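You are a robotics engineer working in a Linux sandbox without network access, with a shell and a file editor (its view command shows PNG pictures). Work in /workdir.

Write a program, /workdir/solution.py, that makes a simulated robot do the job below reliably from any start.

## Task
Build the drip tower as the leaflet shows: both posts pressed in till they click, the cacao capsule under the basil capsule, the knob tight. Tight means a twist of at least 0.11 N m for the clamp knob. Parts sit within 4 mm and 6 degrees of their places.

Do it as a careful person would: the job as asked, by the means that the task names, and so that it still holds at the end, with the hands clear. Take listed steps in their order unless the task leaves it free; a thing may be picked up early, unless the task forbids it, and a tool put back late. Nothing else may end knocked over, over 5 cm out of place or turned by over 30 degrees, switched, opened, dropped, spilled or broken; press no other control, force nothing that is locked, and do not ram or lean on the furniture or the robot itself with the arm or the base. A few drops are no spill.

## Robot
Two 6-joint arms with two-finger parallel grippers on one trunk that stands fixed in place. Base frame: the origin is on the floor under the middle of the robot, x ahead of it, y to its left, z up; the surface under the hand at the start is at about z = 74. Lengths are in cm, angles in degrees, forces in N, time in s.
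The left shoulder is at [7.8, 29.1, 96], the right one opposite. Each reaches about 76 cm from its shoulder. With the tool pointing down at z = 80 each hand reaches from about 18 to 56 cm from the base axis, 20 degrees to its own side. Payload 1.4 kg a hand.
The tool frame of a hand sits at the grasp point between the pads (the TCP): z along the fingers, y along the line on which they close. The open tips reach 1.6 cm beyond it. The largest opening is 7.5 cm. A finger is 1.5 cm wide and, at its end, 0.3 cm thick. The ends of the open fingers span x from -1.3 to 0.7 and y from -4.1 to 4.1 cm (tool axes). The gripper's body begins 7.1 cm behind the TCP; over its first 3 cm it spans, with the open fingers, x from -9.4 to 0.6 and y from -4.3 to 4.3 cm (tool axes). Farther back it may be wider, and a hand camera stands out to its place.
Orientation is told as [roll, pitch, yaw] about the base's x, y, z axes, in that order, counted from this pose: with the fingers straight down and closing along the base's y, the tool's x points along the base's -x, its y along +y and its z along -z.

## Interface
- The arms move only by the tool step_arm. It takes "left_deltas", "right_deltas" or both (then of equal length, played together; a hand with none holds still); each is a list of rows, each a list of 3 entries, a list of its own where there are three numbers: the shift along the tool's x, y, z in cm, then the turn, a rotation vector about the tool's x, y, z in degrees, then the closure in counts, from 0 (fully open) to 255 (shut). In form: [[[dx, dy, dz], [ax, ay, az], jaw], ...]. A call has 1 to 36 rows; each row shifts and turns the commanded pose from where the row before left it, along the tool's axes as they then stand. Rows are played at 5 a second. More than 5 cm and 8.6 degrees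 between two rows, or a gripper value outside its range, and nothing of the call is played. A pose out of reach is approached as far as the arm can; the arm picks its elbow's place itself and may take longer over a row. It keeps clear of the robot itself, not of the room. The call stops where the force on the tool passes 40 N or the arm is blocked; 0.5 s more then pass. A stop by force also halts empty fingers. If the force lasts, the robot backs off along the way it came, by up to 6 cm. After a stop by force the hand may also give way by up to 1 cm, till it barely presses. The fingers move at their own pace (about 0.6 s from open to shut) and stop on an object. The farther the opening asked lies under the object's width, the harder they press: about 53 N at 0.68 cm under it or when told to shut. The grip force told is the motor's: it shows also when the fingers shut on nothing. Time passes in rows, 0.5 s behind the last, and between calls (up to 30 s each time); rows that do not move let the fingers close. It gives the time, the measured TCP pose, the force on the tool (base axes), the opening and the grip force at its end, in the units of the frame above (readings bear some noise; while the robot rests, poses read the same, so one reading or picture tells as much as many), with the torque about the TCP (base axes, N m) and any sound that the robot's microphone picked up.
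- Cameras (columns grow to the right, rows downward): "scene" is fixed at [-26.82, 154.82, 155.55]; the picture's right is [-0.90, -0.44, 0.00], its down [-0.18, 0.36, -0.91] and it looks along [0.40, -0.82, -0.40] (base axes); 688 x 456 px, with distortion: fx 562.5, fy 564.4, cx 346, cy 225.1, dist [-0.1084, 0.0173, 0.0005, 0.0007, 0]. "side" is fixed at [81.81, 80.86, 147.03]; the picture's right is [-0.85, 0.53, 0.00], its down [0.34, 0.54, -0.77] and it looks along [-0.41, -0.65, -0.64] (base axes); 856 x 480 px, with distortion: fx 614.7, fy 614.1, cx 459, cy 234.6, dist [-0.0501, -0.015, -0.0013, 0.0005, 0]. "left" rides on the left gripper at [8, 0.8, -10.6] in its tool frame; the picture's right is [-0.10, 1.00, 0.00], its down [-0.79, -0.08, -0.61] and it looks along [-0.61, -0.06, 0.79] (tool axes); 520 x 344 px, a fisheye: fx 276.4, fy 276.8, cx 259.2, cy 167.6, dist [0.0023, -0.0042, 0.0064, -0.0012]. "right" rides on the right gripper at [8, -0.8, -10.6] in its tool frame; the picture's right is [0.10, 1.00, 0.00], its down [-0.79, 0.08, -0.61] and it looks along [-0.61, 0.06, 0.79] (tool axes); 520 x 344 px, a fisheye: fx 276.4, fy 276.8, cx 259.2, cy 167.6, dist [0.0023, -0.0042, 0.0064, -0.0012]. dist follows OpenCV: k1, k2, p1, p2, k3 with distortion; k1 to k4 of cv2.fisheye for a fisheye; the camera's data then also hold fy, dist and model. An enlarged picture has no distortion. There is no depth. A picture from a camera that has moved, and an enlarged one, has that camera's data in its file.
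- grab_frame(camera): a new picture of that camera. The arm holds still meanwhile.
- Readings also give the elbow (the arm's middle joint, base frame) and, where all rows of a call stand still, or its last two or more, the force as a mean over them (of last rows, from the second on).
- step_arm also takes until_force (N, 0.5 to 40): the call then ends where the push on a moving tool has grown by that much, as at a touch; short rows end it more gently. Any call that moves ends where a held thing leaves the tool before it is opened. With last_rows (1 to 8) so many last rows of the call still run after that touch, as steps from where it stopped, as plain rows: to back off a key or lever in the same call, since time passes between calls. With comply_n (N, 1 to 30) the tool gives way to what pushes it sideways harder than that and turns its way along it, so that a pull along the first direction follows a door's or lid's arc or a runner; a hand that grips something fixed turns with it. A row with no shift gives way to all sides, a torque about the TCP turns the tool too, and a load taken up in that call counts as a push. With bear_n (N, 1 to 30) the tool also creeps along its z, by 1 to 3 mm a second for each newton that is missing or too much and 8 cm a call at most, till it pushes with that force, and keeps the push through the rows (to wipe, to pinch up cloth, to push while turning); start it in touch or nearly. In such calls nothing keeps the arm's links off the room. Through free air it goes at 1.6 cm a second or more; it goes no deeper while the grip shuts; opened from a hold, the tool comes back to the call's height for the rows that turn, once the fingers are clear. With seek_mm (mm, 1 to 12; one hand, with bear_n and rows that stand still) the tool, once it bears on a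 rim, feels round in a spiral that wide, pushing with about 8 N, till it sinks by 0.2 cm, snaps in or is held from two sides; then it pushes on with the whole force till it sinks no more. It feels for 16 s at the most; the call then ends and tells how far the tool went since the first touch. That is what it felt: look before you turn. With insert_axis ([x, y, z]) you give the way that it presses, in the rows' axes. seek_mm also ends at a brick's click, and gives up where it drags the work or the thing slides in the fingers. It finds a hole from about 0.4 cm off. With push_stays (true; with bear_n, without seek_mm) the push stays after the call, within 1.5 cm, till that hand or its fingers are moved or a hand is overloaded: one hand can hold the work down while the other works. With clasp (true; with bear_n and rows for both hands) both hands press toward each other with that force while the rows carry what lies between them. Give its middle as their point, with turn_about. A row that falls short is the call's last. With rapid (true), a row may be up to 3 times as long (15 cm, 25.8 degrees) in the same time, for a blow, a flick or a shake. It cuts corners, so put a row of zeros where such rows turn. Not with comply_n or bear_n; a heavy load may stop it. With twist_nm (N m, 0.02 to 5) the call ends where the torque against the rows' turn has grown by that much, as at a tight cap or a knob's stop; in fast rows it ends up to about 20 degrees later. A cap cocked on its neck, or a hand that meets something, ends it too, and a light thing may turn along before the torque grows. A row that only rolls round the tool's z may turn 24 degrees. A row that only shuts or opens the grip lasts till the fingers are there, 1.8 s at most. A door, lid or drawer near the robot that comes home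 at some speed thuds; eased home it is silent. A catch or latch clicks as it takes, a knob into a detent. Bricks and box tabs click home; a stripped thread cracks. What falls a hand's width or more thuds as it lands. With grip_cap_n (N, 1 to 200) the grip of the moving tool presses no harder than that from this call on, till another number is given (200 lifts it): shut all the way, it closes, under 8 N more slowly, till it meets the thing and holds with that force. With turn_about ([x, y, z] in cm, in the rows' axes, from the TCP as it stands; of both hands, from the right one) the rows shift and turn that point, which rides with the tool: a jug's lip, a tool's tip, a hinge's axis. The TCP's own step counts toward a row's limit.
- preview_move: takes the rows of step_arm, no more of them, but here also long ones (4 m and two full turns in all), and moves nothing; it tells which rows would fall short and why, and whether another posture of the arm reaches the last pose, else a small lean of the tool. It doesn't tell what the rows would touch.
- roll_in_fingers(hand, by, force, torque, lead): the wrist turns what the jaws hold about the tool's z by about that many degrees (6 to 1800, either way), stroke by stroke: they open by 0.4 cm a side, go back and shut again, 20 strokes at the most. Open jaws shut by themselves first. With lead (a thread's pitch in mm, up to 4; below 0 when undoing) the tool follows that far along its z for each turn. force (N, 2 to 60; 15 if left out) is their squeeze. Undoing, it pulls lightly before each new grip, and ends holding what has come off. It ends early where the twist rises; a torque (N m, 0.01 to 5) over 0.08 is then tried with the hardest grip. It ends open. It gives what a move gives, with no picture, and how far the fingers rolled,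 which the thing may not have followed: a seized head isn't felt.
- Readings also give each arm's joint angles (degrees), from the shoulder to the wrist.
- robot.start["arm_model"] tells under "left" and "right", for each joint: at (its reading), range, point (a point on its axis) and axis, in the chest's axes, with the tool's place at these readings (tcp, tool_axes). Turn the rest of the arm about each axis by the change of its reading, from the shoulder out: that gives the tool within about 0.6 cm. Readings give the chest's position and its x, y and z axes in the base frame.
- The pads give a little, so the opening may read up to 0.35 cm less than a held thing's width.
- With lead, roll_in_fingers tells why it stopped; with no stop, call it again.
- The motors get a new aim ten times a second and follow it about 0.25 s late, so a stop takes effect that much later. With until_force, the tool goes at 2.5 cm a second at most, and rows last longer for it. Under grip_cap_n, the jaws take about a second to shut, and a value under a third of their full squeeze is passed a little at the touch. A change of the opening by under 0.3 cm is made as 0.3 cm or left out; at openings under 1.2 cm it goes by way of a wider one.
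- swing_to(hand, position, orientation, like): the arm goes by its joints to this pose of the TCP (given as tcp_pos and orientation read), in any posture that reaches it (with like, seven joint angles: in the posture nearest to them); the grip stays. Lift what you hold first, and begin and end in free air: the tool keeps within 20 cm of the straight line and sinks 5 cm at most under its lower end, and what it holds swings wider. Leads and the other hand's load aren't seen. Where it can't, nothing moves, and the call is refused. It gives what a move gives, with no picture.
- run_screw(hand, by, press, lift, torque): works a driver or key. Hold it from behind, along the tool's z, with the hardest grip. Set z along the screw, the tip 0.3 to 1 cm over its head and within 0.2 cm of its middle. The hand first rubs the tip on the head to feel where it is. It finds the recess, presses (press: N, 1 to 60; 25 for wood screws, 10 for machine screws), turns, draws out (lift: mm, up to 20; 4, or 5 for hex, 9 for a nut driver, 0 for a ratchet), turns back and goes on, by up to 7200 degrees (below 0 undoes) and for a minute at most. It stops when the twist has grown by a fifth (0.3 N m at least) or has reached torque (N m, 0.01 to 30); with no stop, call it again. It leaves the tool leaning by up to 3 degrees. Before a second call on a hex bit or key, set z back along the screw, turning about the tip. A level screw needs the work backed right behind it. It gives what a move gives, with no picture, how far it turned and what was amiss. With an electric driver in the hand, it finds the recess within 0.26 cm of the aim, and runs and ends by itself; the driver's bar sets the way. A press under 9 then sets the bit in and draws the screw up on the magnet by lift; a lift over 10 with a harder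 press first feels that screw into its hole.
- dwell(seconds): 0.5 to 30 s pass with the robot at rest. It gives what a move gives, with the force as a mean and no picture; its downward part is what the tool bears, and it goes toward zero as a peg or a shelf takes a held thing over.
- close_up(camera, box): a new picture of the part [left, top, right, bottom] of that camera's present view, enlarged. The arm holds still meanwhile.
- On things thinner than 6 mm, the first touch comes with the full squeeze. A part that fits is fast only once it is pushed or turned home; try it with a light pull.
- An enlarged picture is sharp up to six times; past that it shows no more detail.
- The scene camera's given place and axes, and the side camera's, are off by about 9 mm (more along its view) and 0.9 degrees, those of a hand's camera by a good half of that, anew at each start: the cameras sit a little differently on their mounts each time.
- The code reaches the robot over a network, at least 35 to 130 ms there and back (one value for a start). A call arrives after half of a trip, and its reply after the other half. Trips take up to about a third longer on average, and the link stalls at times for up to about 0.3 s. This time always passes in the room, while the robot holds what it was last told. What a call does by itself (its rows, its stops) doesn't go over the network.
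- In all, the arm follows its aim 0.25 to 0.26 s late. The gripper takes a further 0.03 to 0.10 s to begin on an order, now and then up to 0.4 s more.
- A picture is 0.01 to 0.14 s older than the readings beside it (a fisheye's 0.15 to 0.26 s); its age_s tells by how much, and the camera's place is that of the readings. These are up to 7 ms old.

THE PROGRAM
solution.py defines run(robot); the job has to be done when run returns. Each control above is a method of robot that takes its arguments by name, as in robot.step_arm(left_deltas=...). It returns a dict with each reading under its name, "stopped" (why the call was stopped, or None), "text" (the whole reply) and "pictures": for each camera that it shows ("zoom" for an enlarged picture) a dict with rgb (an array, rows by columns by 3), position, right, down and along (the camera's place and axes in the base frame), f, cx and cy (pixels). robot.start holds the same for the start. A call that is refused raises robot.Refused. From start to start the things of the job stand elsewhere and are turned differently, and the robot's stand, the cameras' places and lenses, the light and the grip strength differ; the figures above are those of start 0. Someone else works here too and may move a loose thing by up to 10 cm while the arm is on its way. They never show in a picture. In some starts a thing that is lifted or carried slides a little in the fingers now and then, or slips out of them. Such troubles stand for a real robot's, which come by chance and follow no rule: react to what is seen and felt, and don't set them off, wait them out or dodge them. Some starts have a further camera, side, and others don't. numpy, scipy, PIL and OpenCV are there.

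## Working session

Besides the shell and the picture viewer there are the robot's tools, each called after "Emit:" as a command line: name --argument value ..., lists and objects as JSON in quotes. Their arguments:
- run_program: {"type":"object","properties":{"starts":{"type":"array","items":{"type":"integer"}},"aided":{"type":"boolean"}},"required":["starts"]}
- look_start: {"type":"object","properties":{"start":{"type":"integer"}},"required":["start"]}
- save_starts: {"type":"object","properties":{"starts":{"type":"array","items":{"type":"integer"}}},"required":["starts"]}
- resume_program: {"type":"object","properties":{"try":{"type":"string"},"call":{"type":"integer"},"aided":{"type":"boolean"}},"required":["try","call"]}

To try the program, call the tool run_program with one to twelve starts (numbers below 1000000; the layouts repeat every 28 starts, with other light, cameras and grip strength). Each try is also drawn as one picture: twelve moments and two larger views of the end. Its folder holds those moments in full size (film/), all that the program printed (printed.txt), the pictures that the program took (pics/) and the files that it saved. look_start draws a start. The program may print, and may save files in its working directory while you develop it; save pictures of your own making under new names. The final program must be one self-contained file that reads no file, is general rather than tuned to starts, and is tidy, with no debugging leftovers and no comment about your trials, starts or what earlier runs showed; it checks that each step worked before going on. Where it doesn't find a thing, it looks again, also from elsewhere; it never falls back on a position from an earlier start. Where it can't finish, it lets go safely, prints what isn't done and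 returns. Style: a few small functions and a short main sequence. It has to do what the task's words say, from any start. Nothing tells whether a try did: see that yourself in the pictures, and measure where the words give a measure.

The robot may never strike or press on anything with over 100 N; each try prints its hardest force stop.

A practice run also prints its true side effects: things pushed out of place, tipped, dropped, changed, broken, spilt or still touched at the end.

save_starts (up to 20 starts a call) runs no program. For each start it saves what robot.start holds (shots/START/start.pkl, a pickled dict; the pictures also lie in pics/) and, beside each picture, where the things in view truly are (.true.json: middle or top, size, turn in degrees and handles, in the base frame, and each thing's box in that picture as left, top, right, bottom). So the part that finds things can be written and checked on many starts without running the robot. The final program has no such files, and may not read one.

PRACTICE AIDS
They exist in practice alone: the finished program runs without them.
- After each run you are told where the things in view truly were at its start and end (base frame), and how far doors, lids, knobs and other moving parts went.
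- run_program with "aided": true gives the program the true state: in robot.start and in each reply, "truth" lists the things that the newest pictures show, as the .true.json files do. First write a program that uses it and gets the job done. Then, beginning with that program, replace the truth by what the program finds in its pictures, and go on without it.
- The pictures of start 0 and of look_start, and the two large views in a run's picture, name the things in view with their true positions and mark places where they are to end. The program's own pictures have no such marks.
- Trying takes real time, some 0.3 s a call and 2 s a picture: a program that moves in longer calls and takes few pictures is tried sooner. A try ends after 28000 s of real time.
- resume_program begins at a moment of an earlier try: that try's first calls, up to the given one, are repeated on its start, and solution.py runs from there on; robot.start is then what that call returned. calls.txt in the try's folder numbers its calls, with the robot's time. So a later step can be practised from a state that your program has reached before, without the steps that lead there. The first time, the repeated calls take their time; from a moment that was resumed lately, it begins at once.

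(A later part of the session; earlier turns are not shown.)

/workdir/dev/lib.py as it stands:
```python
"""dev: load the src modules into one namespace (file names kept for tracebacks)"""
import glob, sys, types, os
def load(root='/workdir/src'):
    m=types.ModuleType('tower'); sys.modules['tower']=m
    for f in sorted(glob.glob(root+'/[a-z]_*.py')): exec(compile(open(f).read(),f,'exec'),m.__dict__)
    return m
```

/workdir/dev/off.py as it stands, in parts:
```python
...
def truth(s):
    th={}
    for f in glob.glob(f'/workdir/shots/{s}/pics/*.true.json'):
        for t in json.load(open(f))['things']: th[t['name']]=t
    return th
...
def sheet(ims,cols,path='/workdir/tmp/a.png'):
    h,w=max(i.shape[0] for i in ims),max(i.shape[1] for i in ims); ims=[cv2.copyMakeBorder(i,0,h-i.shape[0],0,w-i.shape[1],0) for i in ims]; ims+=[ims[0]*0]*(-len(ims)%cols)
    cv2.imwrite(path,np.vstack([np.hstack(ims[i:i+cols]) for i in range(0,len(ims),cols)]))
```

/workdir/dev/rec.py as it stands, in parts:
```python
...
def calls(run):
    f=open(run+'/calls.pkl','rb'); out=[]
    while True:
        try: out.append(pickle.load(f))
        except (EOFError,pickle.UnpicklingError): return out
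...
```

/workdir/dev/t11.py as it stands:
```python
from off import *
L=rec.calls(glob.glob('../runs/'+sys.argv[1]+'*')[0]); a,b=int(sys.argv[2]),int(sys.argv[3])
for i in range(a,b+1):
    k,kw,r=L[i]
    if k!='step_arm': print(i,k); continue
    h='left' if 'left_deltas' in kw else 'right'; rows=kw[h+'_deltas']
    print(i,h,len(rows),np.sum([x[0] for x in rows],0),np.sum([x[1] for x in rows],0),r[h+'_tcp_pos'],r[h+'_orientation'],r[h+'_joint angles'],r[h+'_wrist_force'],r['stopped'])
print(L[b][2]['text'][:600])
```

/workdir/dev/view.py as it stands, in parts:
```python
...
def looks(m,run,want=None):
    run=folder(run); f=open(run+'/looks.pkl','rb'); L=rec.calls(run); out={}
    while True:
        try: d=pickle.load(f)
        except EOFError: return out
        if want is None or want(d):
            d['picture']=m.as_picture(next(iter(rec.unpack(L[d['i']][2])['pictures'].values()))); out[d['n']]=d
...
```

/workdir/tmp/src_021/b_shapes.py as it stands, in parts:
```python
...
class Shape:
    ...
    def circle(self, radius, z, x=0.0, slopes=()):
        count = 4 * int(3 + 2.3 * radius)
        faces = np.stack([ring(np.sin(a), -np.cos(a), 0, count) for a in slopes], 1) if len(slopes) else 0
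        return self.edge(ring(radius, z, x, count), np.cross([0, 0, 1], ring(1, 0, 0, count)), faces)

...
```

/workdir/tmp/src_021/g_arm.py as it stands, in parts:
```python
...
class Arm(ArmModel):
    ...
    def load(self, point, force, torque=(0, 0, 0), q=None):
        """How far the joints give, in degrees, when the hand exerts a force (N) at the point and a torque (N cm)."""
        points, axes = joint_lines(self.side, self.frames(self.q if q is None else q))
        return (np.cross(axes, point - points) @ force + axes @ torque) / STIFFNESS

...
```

View /workdir/tmp/a.png

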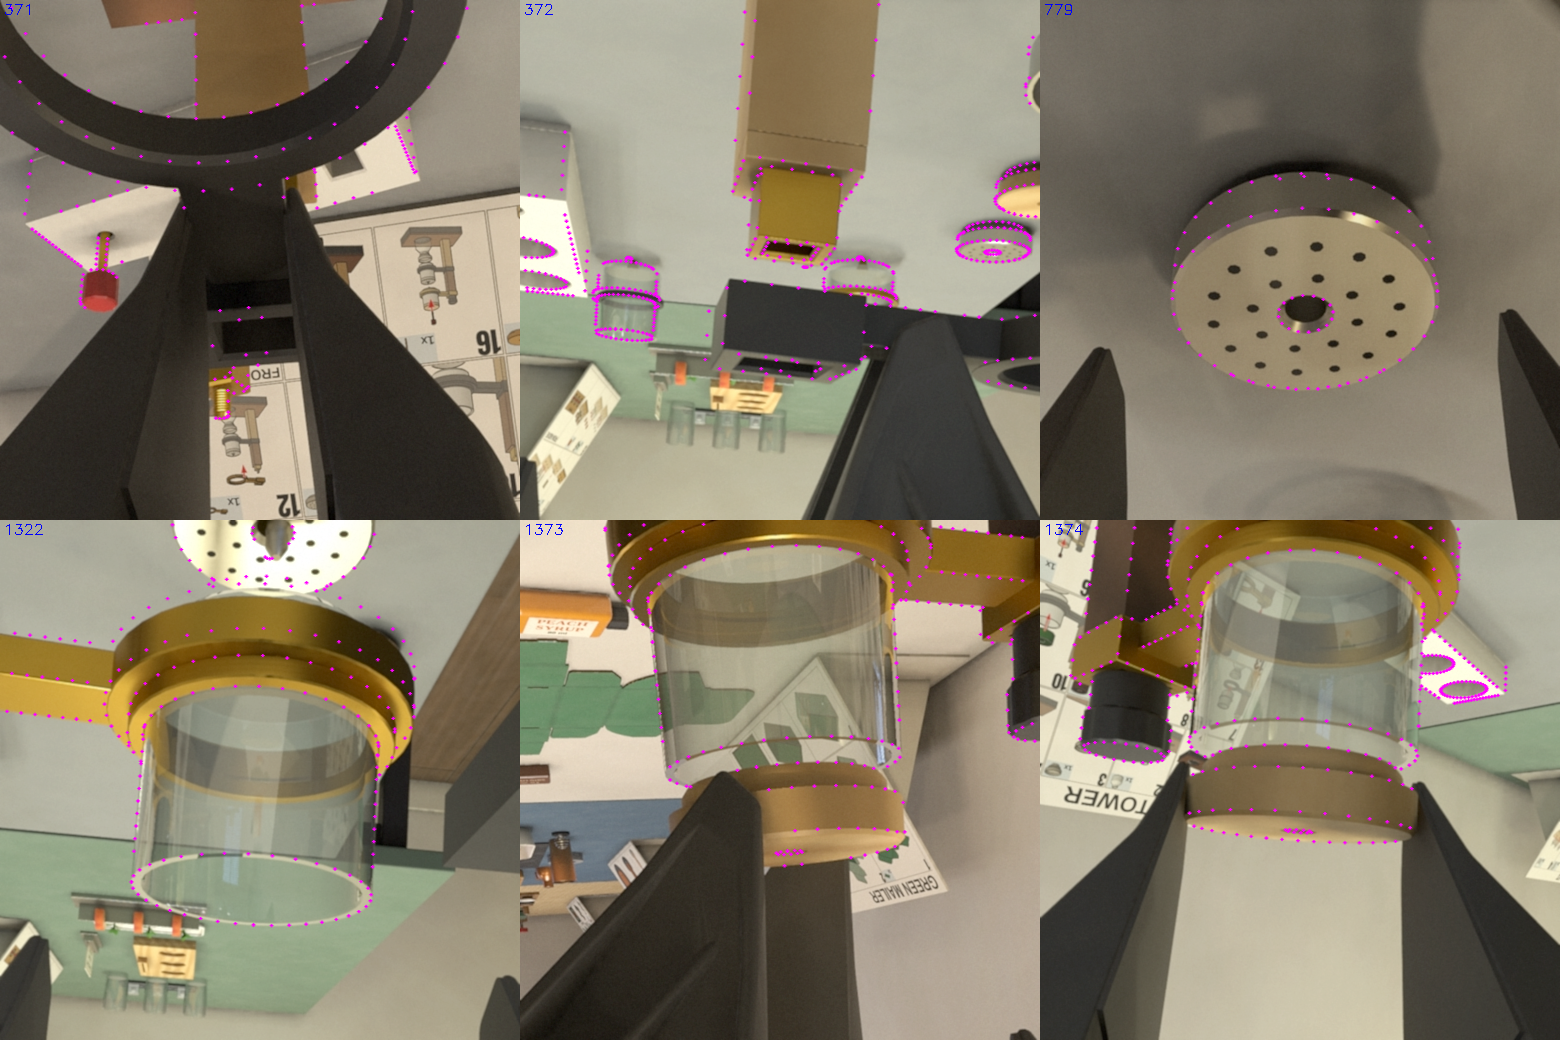

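```bash
cd /workdir/dev; export OMP_NUM_THREADS=1 OPENBLAS_NUM_THREADS=1; cat > t16.py <<'E'
from off import *
ims=[]
for c in('scene','side'):
    d=json.load(open(f'../start0/pics/000_{c}.json')); st=pickle.load(open('../shots/0/start.pkl','rb')); p=st['pictures'][c]; im=p['rgb'][:,:,::-1].copy()
    R=np.array([p['right'],p['down'],p['along']]); k=1.6; im=cv2.resize((255*(im/255)**.6).astype(np.uint8),None,fx=k,fy=k)
    K=np.array([[p['f'],0,p['cx']],[0,p.get('fy',p['f']),p['cy']],[0,0,1]])
    def px(P): return cv2.projectPoints((np.array(P,float)-p['position'])@R.T,np.zeros(3),np.zeros(3),K,np.array(p['dist']))[0][:,0]*k
    for x,z,col in((13,96,(0,0,255)),(13,92,(0,255,255)),(17,92,(255,0,255)),(-11,96,(0,255,0))):
        for u in px([[x,y,z] for y in range(-50,51,5)]): cv2.circle(im,tuple(u.astype(int).tolist()),2,col,-1)
    ims.append(im)
sheet([ims[0][100:600,200:1000],ims[1][:600,600:]],2)
E
python t16.py; python t11.py 021_start12 772 778 | head -7 | cut -c1-200
```

```text
772 dwell
773 right 19 [ 11.13 -43.22  -5.18] [22.71 -0.49 65.72] [29.07, -46.56, 101.76] [0.8, -18.2, -29.4] [-36.4, -3.9, 0.0, 99.4, 66.6, 87.0, -6.6] [0.2, 0.6, -1.1] None
774 left 21 [19.31 38.37  4.32] [-61.18  25.75 -86.37] [24.64, 41.04, 82.18] [0.7, -15.9, 46.4] [-29.9, -4.8, 0.0, 147.3, 22.4, 95.1, 15.9] [-2.6, -1.9, -0.3] None
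775 dwell
776 close_up
777 left 4 [-0.38 -0.02  4.51] [ 0.12 -0.12 -0.03] [25.76, 42.39, 78.16] [0.9, -16.2, 46.4] [-31.2, 7.2, 0.0, 148.0, 9.5, 95.0, 14.6] [0.5, 0.0, 1.8] None
778 dwell
```

View /workdir/tmp/a.png

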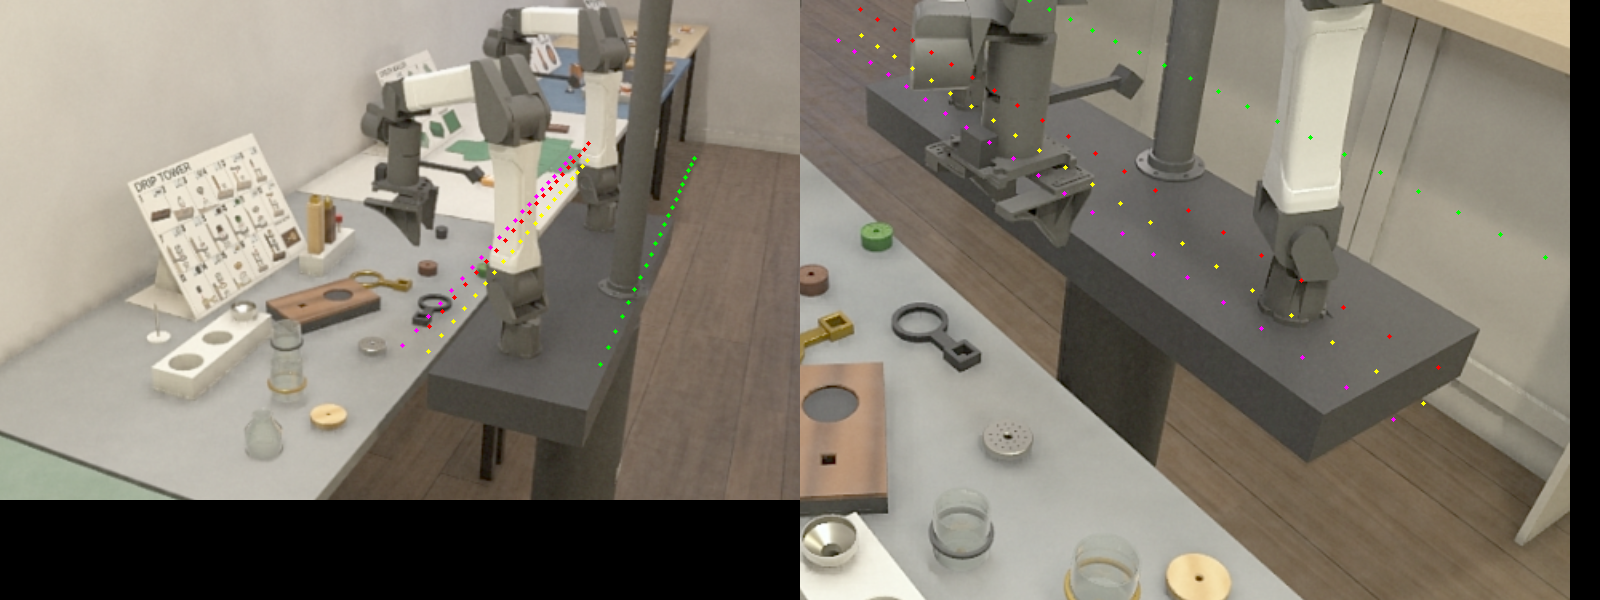

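```bash
cd /workdir/dev; export OMP_NUM_THREADS=1 OPENBLAS_NUM_THREADS=1; cat > t17.py <<'E'
from off import *
st=pickle.load(open('../shots/0/start.pkl','rb'))
def ray(c,u,v):
    p=st['pictures'][c]; u,v=((u+200,v+100) if c=='scene' else (u-200,v)); K=np.array([[p['f'],0,p['cx']],[0,p.get('fy',p['f']),p['cy']],[0,0,1]])
    x=cv2.undistortPoints(np.array([[[u/1.6,v/1.6]]]),K,np.array(p['dist']))[0,0]; d=np.r_[x,1]@np.array([p['right'],p['down'],p['along']]); return np.array(p['position']),d/norm(d)
def tri(a,b):
    A=0;B=0
    for o,d in(ray('scene',*a),ray('side',*b)): M=np.eye(3)-np.outer(d,d); A=A+M; B=B+M@o
    return np.linalg.solve(A,B)
for a,b in(((429,376),(1325,412)),((430,404),(1309,461)),((590,408),(1478,329)),((621,287),(1170,163)),((521,348),(1295,308))): print(tri(a,b))
o,d=ray('side',867,88); print(o+d*(88.8-o[2])/d[2])
E
python t17.py
```

```text
[14.74 43.02 84.88]
[14.75 42.86 79.13]
[-9.57 42.57 85.28]
[-5.64 -0.77 85.6 ]
[ 4.45 29.8  85.32]
[ 18.3  -39.05  88.8 ]
```

```bash
cd /workdir/dev; ./lg 021_start12 1346 1354 | cut -c1-150; ./lg 021_start12 1375 1383 | cut -c1-150; for s in 29 2 32 17; do ./lg 021_start$s | grep -A22 "take reservoir lid" | grep "take\|held\|push\|lowered\|wiggle"| cut -c1-150; done
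```

```text
1348 push [.34 -.07 .06 .04 1.02 -.04] F [2.1, 3.2, 5.2] w 5.66 z 105.20 foot [37.12 -3.19 103.66] lean 1.2
1349 push [.29 -.06 .03 .17 .92 -.11] F [-.6, .2, 2.6] w 5.66 z 105.15 foot [37.11 -3.21 103.6] lean 1.1
1350 wiggle -> z 105.15 [37.15 -3.14 103.61]
1351 push [.32 .01 .01 .03 .93 -.26] F [-2.5, -2.0, .5] w 5.66 z 105.10 foot [37.19 -3.25 103.55] lean 1.1
1352 wiggle -> z 105.10 [37.21 -3.14 103.55]
1353 push [.37 -.09 -.03 .16 1.13 -.33] F [-.2, -.3, 5.3] w 5.66 z 105.06 foot [37.18 -3.12 103.52] lean 1.3
1354 wiggle -> z 105.06 [37.19 -3.14 103.51]
1354 lowered to .41 [.19 .25] true [35.7, -3.1, 104.4] yaw-133.0 tilt1 z[103.5, 105.3]
1377 push [.25 -.07 .1 .14 1.02 .22] F [1.1, -.7, 1.7] w 5.66 z 105.20 foot [37.07 -3.28 103.66] lean 1.2
1378 push [.22 -.08 .1 .33 1.02 .] F [-2.4, -1.0, 1.3] w 5.66 z 105.15 foot [37.04 -3.27 103.61] lean 1.2
1379 wiggle -> z 105.16 [37.09 -3.25 103.61]
1380 push [.27 -.15 .05 .29 .93 -.15] F [.2, .5, 4.6] w 5.66 z 105.10 foot [37.05 -3.17 103.55] lean 1.1
1381 wiggle -> z 105.10 [37.15 -3.17 103.56]
1382 push [.33 -.08 -. .25 1.03 -.29] F [.8, -.1, 6.0] w 5.66 z 105.05 foot [37.16 -3.17 103.51] lean 1.2
1383 wiggle -> z 105.05 [37.13 -3.16 103.51]
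1383 lowered to .41 [.11 .25] true [35.6, -3.1, 104.4] yaw-133.0 tilt2 z[103.5, 105.3]
1002 take reservoir lid left tilt35 cost2.5
1014 held w 5.69 f 16.6 [-.19 .02 -.01 -.33 .6 .53]
1046 push [.2 -.04 .15 -.21 .58 -.26] F [-4.0, 3.3, -2.3] w 5.69 z 105.22 foot [37.26 -3.52 103.17] lean .8
1046 lowered to .09 [.09 -.05] true [36.9, -4.0, 104.0] yaw-141.0 tilt1 z[103.2, 104.9]
 988 take reservoir lid left tilt35 cost2.4
1000 held w 5.7 f 16.9 [-.32 -.13 -.03 .02 .72 -.04]
1021 push [.12 -.08 .23 -.18 .3 -.21] F [1.0, -1.2, 2.9] w 5.7 z 105.24 foot [35.68 -3.46 103.15] lean 1.7
1021 lowered to .16 [.04 .06] true [34.5, -2.6, 104.0] yaw-90.0 tilt2 z[103.1, 104.9]
 888 take reservoir lid right tilt35 cost2.3
 900 held w 5.68 f 18.6 [-.13 -.17 -.03 -.49 .48 .07]
 921 push [.15 .03 .19 .27 .65 .15] F [-4.3, -2.6, -2.5] w 5.68 z 105.37 foot [36.76 -2.37 103.3] lean .8
 921 lowered to .17 [.04 .01] true [37.3, -3.0, 104.1] yaw-155.0 tilt1 z[103.3, 105.0]
1590 take reservoir lid right tilt35 cost2.4
1603 held w 5.71 f 16.8 [.01 .05 .25 .05 .2 .13]
1622 push [.13 .06 .19 -.09 .56 .19] F [-1.4, -.5, .0] w 5.71 z 105.14 foot [36.27 -2.17 103.36] lean .8
1623 push [.12 . .17 .01 .35 .41] F [-2.2, -2.2, -1.0] w 5.71 z 105.05 foot [36.23 -2.13 103.27] lean .6
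1624 wiggle -> z 105.07 [36.27 -2.18 103.28]
1624 lowered to .20 [.06 -.05] true [36.9, -1.7, 104.1] yaw-8.0 tilt1 z[103.3, 105.0]
```

```bash
cd /workdir/dev; export OMP_NUM_THREADS=1 OPENBLAS_NUM_THREADS=1; cat > t18.py <<'E'
"""score percentiles of close looks per part"""
from off import *
import collections
S=collections.defaultdict(list)
for f in [f for r in sys.argv[1:] for f in glob.glob(f'../runs/{r}*/looks.pkl')]:
    f=open(f,'rb')
    while True:
        try: d=pickle.load(f)
        except EOFError: break
        for k,(n,(s,c)) in enumerate(d['fits'].items()):
            if k<2 and c>=25 and norm(d['poses'].get(n,np.eye(4)*99)[:3,3])<30: S[n,n in d['held']].append(s)
for k in sorted(S): print(k,len(S[k]),np.percentile(S[k],[0,3,10,50]))
E
python t18.py 021; python - <<'E'
from off import *
L=rec.calls('../runs/021_start12')
for i in range(1324,1334):
    k,a,r=L[i]; print(i,k,len(a.get('right_deltas',[])),r.get('t'),r.get('right_tcp_pos'),r.get('right_joint angles'))
E
```

```text
('basil capsule', False) 15 [0.8  0.81 0.84 0.88]
('basil capsule', True) 30 [0.87 0.9  0.9  0.94]
('cacao capsule', False) 23 [0.33 0.44 0.68 0.91]
('cacao capsule', True) 37 [0.81 0.82 0.87 0.94]
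('clamp knob', False) 42 [0.56 0.61 0.64 0.76]
('clamp knob', True) 38 [0.78 0.79 0.84 0.92]
('drip funnel', False) 22 [0.68 0.7  0.73 0.82]
('drip funnel', True) 38 [0.71 0.73 0.75 0.87]
('drip spreader', False) 31 [0.2  0.25 0.78 0.85]
('drip spreader', True) 31 [0.84 0.85 0.86 0.89]
('funnel rack', False) 6 [0.76 0.78 0.82 0.89]
('infusion glass', False) 99 [0.66 0.73 0.78 0.85]
('infusion glass', True) 33 [0.74 0.78 0.84 0.9 ]
('large ring arm', False) 163 [0.1  0.32 0.44 0.82]
('large ring arm', True) 103 [0.48 0.51 0.54 0.87]
('long post', False) 40 [0.82 0.83 0.86 0.9 ]
('long post', True) 35 [0.83 0.85 0.87 0.92]
('post rack', False) 32 [0.68 0.71 0.73 0.85]
('reservoir lid', False) 53 [0.67 0.73 0.77 0.83]
('reservoir lid', True) 55 [0.71 0.75 0.8  0.87]
('rum reservoir', False) 85 [0.44 0.61 0.81 0.85]
('rum reservoir', True) 32 [0.39 0.53 0.71 0.78]
('short post', False) 49 [0.75 0.77 0.82 0.89]
('short post', True) 41 [0.77 0.82 0.84 0.91]
('small flask', False) 64 [0.65 0.69 0.75 0.9 ]
('small flask', True) 34 [0.78 0.79 0.81 0.85]
('small ring arm', False) 63 [0.65 0.68 0.74 0.83]
('small ring arm', True) 52 [0.46 0.46 0.49 0.79]
('stem filter', False) 21 [0.78 0.8  0.83 0.88]
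('stem filter', True) 37 [0.85 0.86 0.88 0.95]
('tower base', False) 109 [0.71 0.73 0.74 0.85]
('valve needle', False) 35 [0.89 0.89 0.9  0.95]
('valve needle', True) 36 [0.94 0.94 0.95 0.98]
1324 step_arm 0 1957.1 [35.62, -10.06, 108.01] [19.9, 9.5, 0.0, 76.4, 78.0, 46.2, -63.9]
1325 step_arm 29 1963.8 [25.18, 26.28, 81.27] [69.6, 52.8, 0.0, 75.3, 8.0, 83.4, -4.3]
1326 dwell 0 1964.9 [25.17, 26.28, 81.28] [69.7, 52.8, 0.0, 75.3, 8.1, 83.3, -4.3]
1327 close_up 0 None None None
1328 step_arm 4 1966.4 [26.0, 29.44, 78.13] [70.1, 63.9, 0.0, 61.4, 10.7, 83.9, -3.7]
1329 dwell 0 1967.4 [26.01, 29.45, 78.17] [70.1, 63.8, 0.0, 61.4, 10.7, 83.9, -3.7]
1330 close_up 0 None None None
1331 step_arm 6 1969.3 [26.57, 31.25, 76.15] [70.2, 71.8, 0.0, 50.0, 14.2, 84.3, -3.1]
1332 step_arm 2 1971.2 [26.54, 31.14, 75.95] [70.2, 72.1, 0.0, 49.8, 14.5, 84.5, -3.1]
1333 step_arm 4 1972.6 [26.45, 30.76, 76.84] [70.2, 70.4, 0.0, 50.5, 16.2, 84.5, -3.1]
```

```bash
cd /workdir/dev; export OMP_NUM_THREADS=1 OPENBLAS_NUM_THREADS=1; cat > t19.py <<'E'
"""list low-score looks; SHOW=1 draws the first of each kind"""
from off import *
import view,os
ims=[]
for run in [os.path.basename(f) for r in sys.argv[2:] for f in sorted(glob.glob(f'../runs/{r}*'))]:
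    f=open(f'../runs/{run}/looks.pkl','rb'); seen={}
    while True:
        try: d=pickle.load(f)
        except EOFError: break
        for k,(n,(s,c)) in enumerate(d['fits'].items()):
            if k<2 and c>=25 and s<float(sys.argv[1]) and (n in d['held'] or k==0): seen.setdefault((n,n in d['held']),[]).append((d['n'],d['arm'][0],round(s,2)))
    for k,v in seen.items(): print(run,k,len(v),*[f'{a}{b}:{c}' for a,b,c in v[:7]])
E
python t19.py .62 021
```

```text
021_start12 ('clamp knob', False) 1 94r:0.5
021_start12 ('small ring arm', True) 6 371l:0.57 373l:0.58 412l:0.53 417l:0.62 421l:0.47 425l:0.49
021_start12 ('long post', False) 1 441r:0.6
021_start12 ('cacao capsule', False) 5 668r:0.33 668r:0.5 726r:0.24 726r:0.35 726r:0.24
021_start12 ('drip spreader', False) 6 799l:0.15 799l:0.26 799l:0.24 799l:0.15 799l:0.26 799l:0.24
021_start12 ('large ring arm', True) 3 1098r:0.51 1104r:0.56 1108r:0.53
021_start12 ('large ring arm', False) 4 1291r:0.37 1298r:0.39 1317r:0.33 1322r:0.52
021_start17 ('small flask', False) 1 94r:0.2
021_start17 ('stem filter', False) 1 94r:0.49
021_start17 ('drip spreader', False) 1 94r:0.57
021_start17 ('reservoir lid', False) 1 94r:0.37
021_start17 ('clamp knob', False) 3 94r:0.5 94r:0.51 1369r:0.62
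021_start17 ('small ring arm', False) 3 94r:0.36 94r:0.33 94r:0.32
021_start17 ('large ring arm', False) 9 94r:0.49 94r:0.5 94r:0.48 1552r:0.42 1556r:0.43 1561r:0.4 1563r:0.41
021_start17 ('post rack', False) 4 94r:0.4 94r:0.32 94r:0.31 94r:0.35
021_start17 ('small ring arm', True) 4 327r:0.5 332r:0.52 336r:0.54 343r:0.46
021_start17 ('cacao capsule', False) 9 651r:0.17 651r:0.14 651r:0.17 651r:0.14 651r:0.17 651r:0.14 719r:0.47
021_start17 ('large ring arm', True) 5 1329r:0.51 1336r:0.53 1343r:0.5 1347r:0.49 1351r:0.51
021_start17 ('rum reservoir', True) 1 1562l:0.39
021_start2 ('small flask', False) 1 94r:0.34
021_start2 ('stem filter', False) 4 94r:0.27 94r:0.3 94r:0.56 94r:0.49
021_start2 ('cacao capsule', False) 1 94r:0.47
021_start2 ('basil capsule', False) 1 94r:0.47
021_start2 ('drip spreader', False) 2 94r:0.48 94r:0.32
021_start2 ('reservoir lid', False) 1 94r:0.38
021_start2 ('clamp knob', False) 2 94r:0.55 94r:0.43
021_start2 ('small ring arm', False) 1 94r:0.61
021_start2 ('large ring arm', False) 5 94r:0.52 964r:0.42 969r:0.39 973r:0.38 987r:0.32
021_start2 ('infusion glass', False) 3 94r:0.45 94r:0.46 712r:0.38
021_start2 ('rum reservoir', False) 1 94r:0.46
021_start2 ('small ring arm', True) 2 366r:0.59 377r:0.6
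021_start2 ('large ring arm', True) 2 757r:0.54 761r:0.53
021_start29 ('small flask', False) 1 94r:0.23
021_start29 ('infusion glass', False) 1 94r:0.3
021_start29 ('stem filter', False) 1 94r:0.49
021_start29 ('drip spreader', False) 1 94r:0.48
021_start29 ('reservoir lid', False) 1 94r:0.37
021_start29 ('clamp knob', False) 2 94r:0.5 786l:0.56
021_start29 ('small ring arm', True) 3 334r:0.46 339r:0.53 346r:0.46
021_start29 ('large ring arm', True) 2 760r:0.55 767r:0.6
021_start29 ('large ring arm', False) 6 968r:0.36 974r:0.36 976r:0.33 980r:0.41 987r:0.39 1001r:0.27
021_start29 ('rum reservoir', True) 1 975l:0.54
021_start32 ('small flask', False) 1 94r:0.25
021_start32 ('stem filter', False) 2 94r:0.54 94r:0.53
021_start32 ('drip spreader', False) 1 94r:0.51
021_start32 ('reservoir lid', False) 1 94r:0.48
021_start32 ('clamp knob', False) 3 94r:0.51 94r:0.55 845r:0.61
021_start32 ('small ring arm', True) 2 323r:0.49 329r:0.53
021_start32 ('large ring arm', False) 8 626r:0.12 627r:0.1 641r:0.25 641r:0.22 641r:0.11 866r:0.37 873r:0.34
021_start32 ('large ring arm', True) 4 660r:0.51 664r:0.51 671r:0.48 675r:0.57
021_start9 ('stem filter', False) 1 94r:0.19
```

```bash
cd /workdir/dev; export OMP_NUM_THREADS=1 OPENBLAS_NUM_THREADS=1; C=3 python view.py 021_start17 327 1329 1369 1552 1562 623
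```

```text
(no output)
```

View /workdir/tmp/a.png

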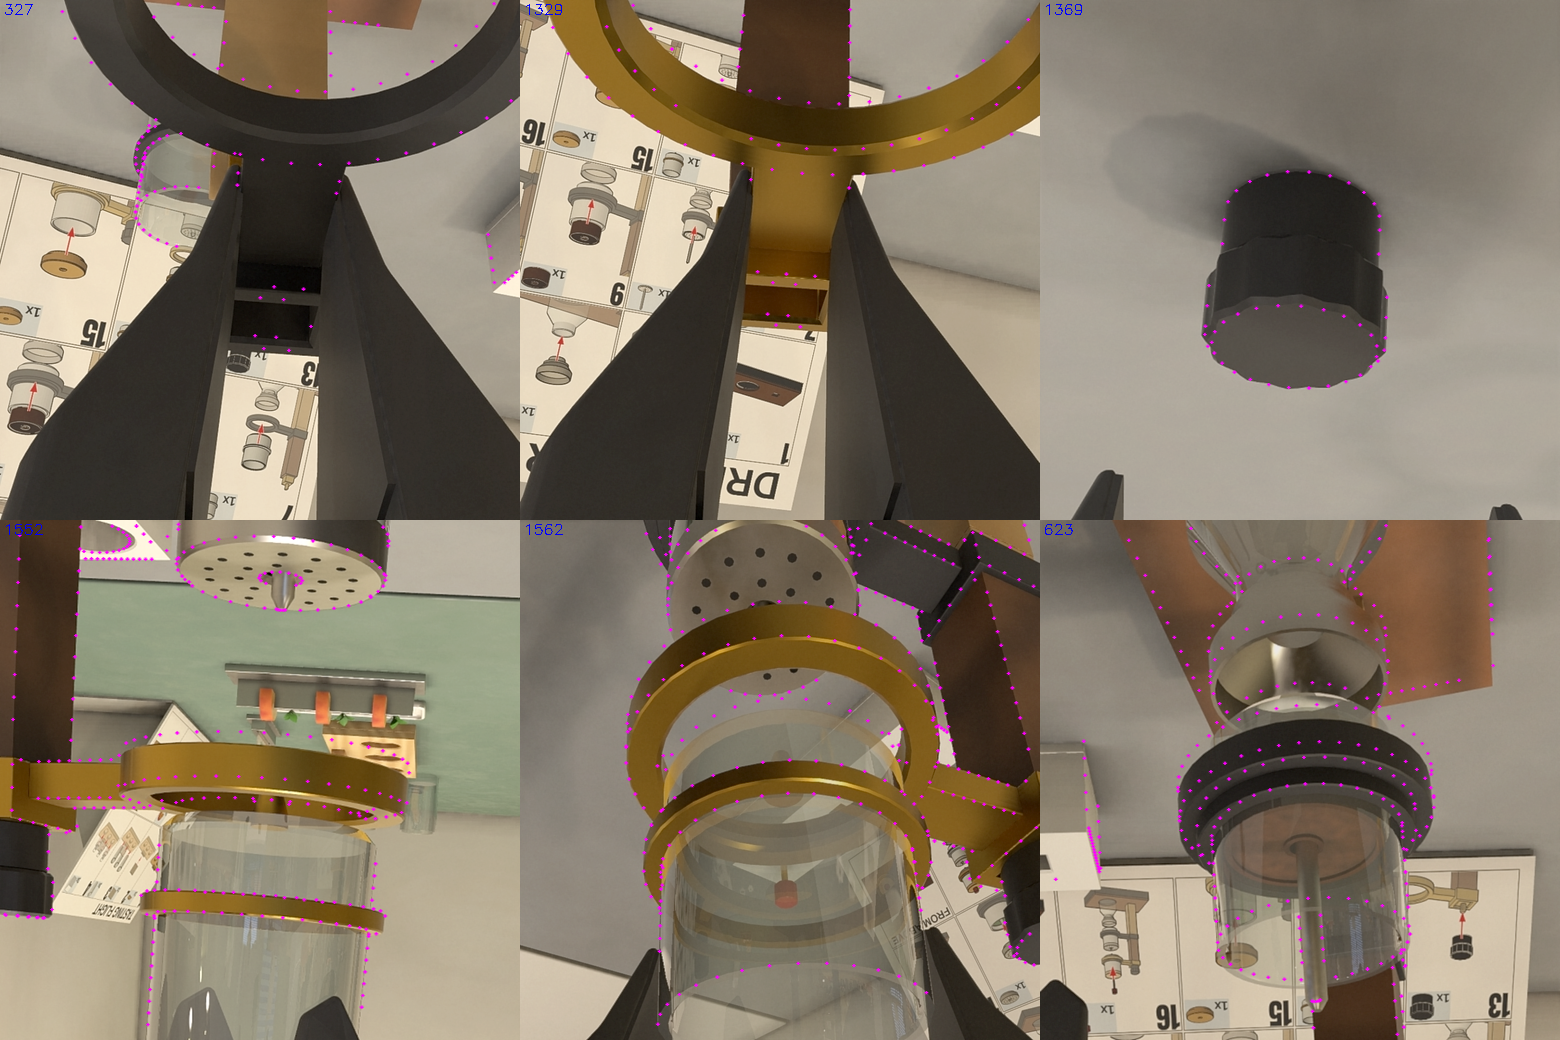

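```bash
cd /workdir/dev; cat sba.py s3.py bench.py; python - <<'E'
from off import *
for k,t in truth(1).items(): print(k,t['size'] if 'size' in t else t)
E
```

```text
"""dev: bundle adjustment of a part's measures over recorded looks"""
import view,numpy as np,sys,cv2
np.set_printoptions(precision=3,suppress=True,linewidth=220,legacy='1.25')
m=view.lib.load(); S=m.Shape; CACHE={}
def get(run):
    if run not in CACHE: CACHE[run]=view.looks(m,run)
    return CACHE[run]
rng=np.random.default_rng(0)
def heavy(d,name,sh,T,C,n=12):
    f=m.Fit(d['picture'],sh,T,C,view.screens(m,d,name))
    if f.count<10: return f
    best=(f.score,f.T,f.info)
    for k in range(n):
        f.T=best[1] if k%2 else T; f.refine(d['picture'],[8,5,12][k%3],64); f.STARTS=rng.normal(size=(64,6))
        f.edges=m.visible_edges(d['picture'],sh,f.T,view.screens(m,d,name)+[(sh,f.T,-.03)])
        if len(f.edges[0])<10: break
        f.refine(d['picture'],3,64); f.refine(d['picture'],0,1)
        if f.score>best[0]: best=(f.score,f.T,f.info)
    f.score,f.T,f.info=best; return f
def adjust(name,make,p0,groups,sig=.1,show=True,k=1,cols=4,wide=(.25,3),verbose=True,coarse=True):
    """groups: (run, calls); the looks of a group show the part at one place (in the hand or on the table)"""
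    p0=np.array(p0,float); p=p0.copy(); sig=np.broadcast_to(sig,p.shape); V=[]
    for g,(run,calls) in enumerate(groups):
        D=get(run); first=D[calls[0]]
        def anchor(d):
            if name in d['held']: return min(d['arms'],key=lambda a:np.linalg.norm((m.inv(a[2])@d['poses'][name])[:3,3]))[2]
            return d['poses'][m.BASE]
        G=m.inv(anchor(first))@first['poses'][name]
        sh=make(*p); C=np.diag(m.spread(wide[0],wide[0],wide[1],wide[1])**2); L=m.adjoint(m.shift(*sh.bounds[0])); C=L@C@L.T; floor=np.diag(m.spread(.06,.06,.2,.2)**2)
        for n in calls:
            d=D[n]; f=heavy(d,name,sh,anchor(d)@G,C+floor)
            if f.count>=10: K=C@m.inv(C+floor+f.noise()); G=G@m.twist(K@(m.between(anchor(d)@G,f.T)+f.remainder())); C=C-K@C
            if verbose: print(n,f'{f.score:.2f}',end='; ')
        for n in calls: d=dict(D[n]); d['poses']=dict(d['poses']); V.append((g,d,anchor(d)@G))
    n=len(p); N=n+6*len(groups)+6*len(V); x=np.zeros(N)
    W=1/np.r_[np.maximum(sig,1e-5),np.tile(m.spread(wide[0],wide[0],wide[1],wide[1]),len(groups)),np.tile(m.spread(.05,.05,.15,.15),len(V))]**2
    def pose(i): g,d,T=V[i]; return T@m.twist(x[n+6*g:n+6*g+6]+x[N-6*len(V)+6*i:][:6])
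    for it,(lev,sg) in enumerate(([(1,2)]*3+[(1,1.5)]*2)*coarse+[(0,2)]*3+[(0,1.2)]*6):
        A=np.diag(W); b=-W*x; sh=make(*(p0+x[:n])); shs=[make(*(p0+x[:n]+1e-5*e)) for e in np.eye(n)]; sc=[]
        for i,(g,d,_) in enumerate(V):
            T=pose(i); d['poses'][name]=T; pic=d['picture']
            for _ in range(lev): pic=pic.half
            eye=m.inv(T)[:3,3]; P,Dn=sh.outline(eye); sight=(P-eye)/np.linalg.norm(P-eye,axis=1)[:,None]
            keep=pic.shows(pic.pixels(m.apply(T,P)))&(np.abs((sight*Dn).sum(1))<.97)&~m.hidden(m.apply(T,P),np.zeros(3),view.screens(m,d,name)+[(sh,T,-.03)])
            if keep.sum()<8: sc.append(0); continue
            px,nr,Jp=m.project(pic,T,P[keep],Dn[keep]); pl,cl=pic.crossings(px,nr,int(3*sg)+1,sh.faint); ww=cl*np.exp(-.5*(pl/sg)**2); tt=ww.sum(1); off,w=(ww*pl).sum(1)/(tt+1e-9),tt/(tt+.15); J=np.zeros((len(px),N))
            for j,s2 in enumerate(shs):
                P2=s2.outline(eye)[0]
                if len(P2)==len(P): J[:,j]=((P2-P)[keep]*Jp[:,:3]).sum(1)*1e5
            J[:,n+6*g:n+6*g+6]=Jp; J[:,N-6*len(V)+6*i:][:,:6]=Jp
            A+=(J.T*w)@J; b+=J.T@(w*off*1.15); sc.append((w*np.exp(-.25*off**2)).mean()/.85)
        x+=np.linalg.solve(A,b)
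    sd=np.sqrt(np.diag(m.inv(A))[:n]); p=p0+x[:n]
    print(name,' '.join(f'{a}={v:.3f}({1000*s:.0f})' for a,v,s in zip(make.__code__.co_varnames,p,sd)),'\n   scores',np.round(sc,2))
    import pickle,os; R=pickle.load(open('/workdir/tmp/ref.pkl','rb')) if os.path.exists('/workdir/tmp/ref.pkl') else {}
    R[name]=[(groups[g][0],d['n'],d['poses'][name],s) for (g,d,_),s in zip(V,sc)]; pickle.dump(R,open('/workdir/tmp/ref.pkl','wb'))
    if show: view.sheet([view.draw(m,d,k,name,shape=make(*p)) for _,d,_ in V][:show if show>1 else 99],cols)
    return p
from sba import *
A,B='013_start1','014_start1'; out=[]
def go(*a,**k):
    adjust(*a,show=4,k=.75,verbose=False,**k); out.append(cv2.imread('/workdir/tmp/a.png'))
def post(w,zp,zs,wt,zt,wp): return S(4).block(w,w,zp,zs,count=5,uprights=12).block(wt,wt,zs,zt,count=4).block(wp,wp,0,zp,count=3,ends=(1,0))
go(m.LONG_POST,lambda w,zp,zs,wt,zt,wp,wh:post(w,zp,zs,wt,zt,wp).rectangle(wh,wh,zt,count=4),[2.8,2.1,13.6,1.88,15.2,1.35,1.41],[(B,[532,535,538]),(B,[516,519]),(B,[524,542])],[.005,.1,.1,.05,.03,.05,.05])
go(m.SHORT_POST,lambda w,zp,zs,wt,zt,wp,rs,h:post(w,zp,zs,wt,zt,wp).lathe((rs,zt),(rs,h),joined=[0]),[2.8,2.1,10.35,1.88,11.8,1.35,.36,13.1],[(B,[495,498,501]),(B,[479,482]),(B,[487,505])],[.005,.1,.1,.05,.1,.05,.05,.03])
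def arm(w,h,wi,R,outer,inner,t,n,top):
    s=S(1).block(w,w,0,h,count=5,bore=1.1).rectangle(wi,wi,h,count=4).lathe((outer,0),(outer,t),sharp=(0,1),x=R,bore=inner).circle(inner,0,R).circle(top,t,R)
    for y in (-n/2,n/2):
        for z in (0,t): s.line((1.6,y,z),(R-outer,y,z))
    return s.solid(m.corners(3.6,n,0,3.3),m.corners(3.6,n,t,3.3))
go(m.SMALL_ARM,arm,[3.2,1.6,2.1,8.5,3.5,2.7,1.0,1.8,2.8],[(B,[570,573,576]),(B,[554,557]),(B,[562,580])],[.02,.03,.05,.02,.02,.05,.05,.05,.08])
print([ (n,list(d['fits'])[:1]) for n,d in get(A).items() if n<200])
go(m.BASE,lambda w,d,h,z1,r,x,ws,xs,r2,ws2:S(1).block(w,d,0,h,count=20,uprights=4,ends=(0,1),bore=r,at=x).rectangle(w,d,z1,count=20).circle(r,h,x).circle(r2,h,x).rectangle(ws,ws,h,xs,4).rectangle(ws2,ws2,h,xs,4),[20,11.6,3,2.4,3.0,3.5,1.42,-5,3.1,1.7],[(A,[n]) for n in (211,212,161,190,355,356)if n in get(A)],[.01,.01,.02,.05,.05,.05,.05,.05,.08,.1],wide=(.1,.5))
view.sheet(out,1)
"""dev: how often Fit finds the reference pose from a disturbed guess"""
import view,pickle,numpy as np,time,sys
m=view.lib.load(); R=pickle.load(open('/workdir/tmp/ref.pkl','rb')); D={r:view.looks(m,r) for r in('013_start1','014_start1')}
for mm,dg in ((.1,1),(.2,2.5),(.6,6)):
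    rng=np.random.default_rng(1); t0=time.time(); N=0; row=[]; bad=[]
    for name,refs in R.items():
        sh=m.SHAPES[name]; L=m.adjoint(m.shift(*sh.bounds[0]))*m.spread(mm,mm,dg,dg); ok=[]; S=[]
        for run,n,T,_ in refs:
            d=D[run][n]; scr=view.screens(m,d,name); ref=m.Fit(d['picture'],sh,T,np.diag(m.spread(.02,.02,.2,.2)**2),scr); S.append(ref.score)
            for k in range(4):
                g=T@m.twist(L@rng.normal(size=6)); f=m.Fit(d['picture'],sh,g,L@L.T,scr); N+=1; ok.append(f.score>ref.score-.07)
                if not ok[-1]: bad.append(f.score/ref.score)
        row.append(f'{name.split()[-1][:4]} {np.mean(ok):.2f}'+(f'({np.mean(S):.2f},{np.min(S):.2f})' if mm==.1 else ''))
    print(mm,' '.join(row),f'| bad {len(bad)} ms {1000*(time.time()-t0)/N:.0f}')
tower base [20.0, 11.6, 3.0]
small flask [5.8, 5.8, 6.5]
drip funnel [5.0, 5.0, 3.1]
small ring arm [13.6, 7.0, 1.6]
large ring arm [13.9, 7.6, 1.6]
infusion glass [6.0, 6.0, 6.9]
stem filter [4.4, 4.4, 7.3]
cacao capsule [4.4, 4.4, 2.2]
basil capsule [4.4, 4.4, 2.2]
drip spreader [5.3, 5.3, 1.6]
rum reservoir [6.6, 6.6, 7.4]
reservoir lid [5.8, 5.8, 1.6]
valve needle [1.8, 1.8, 8.0]
long post [2.8, 2.8, 15.2]
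short post [2.8, 2.8, 13.1]
clamp knob [3.2, 3.2, 2.6]
```

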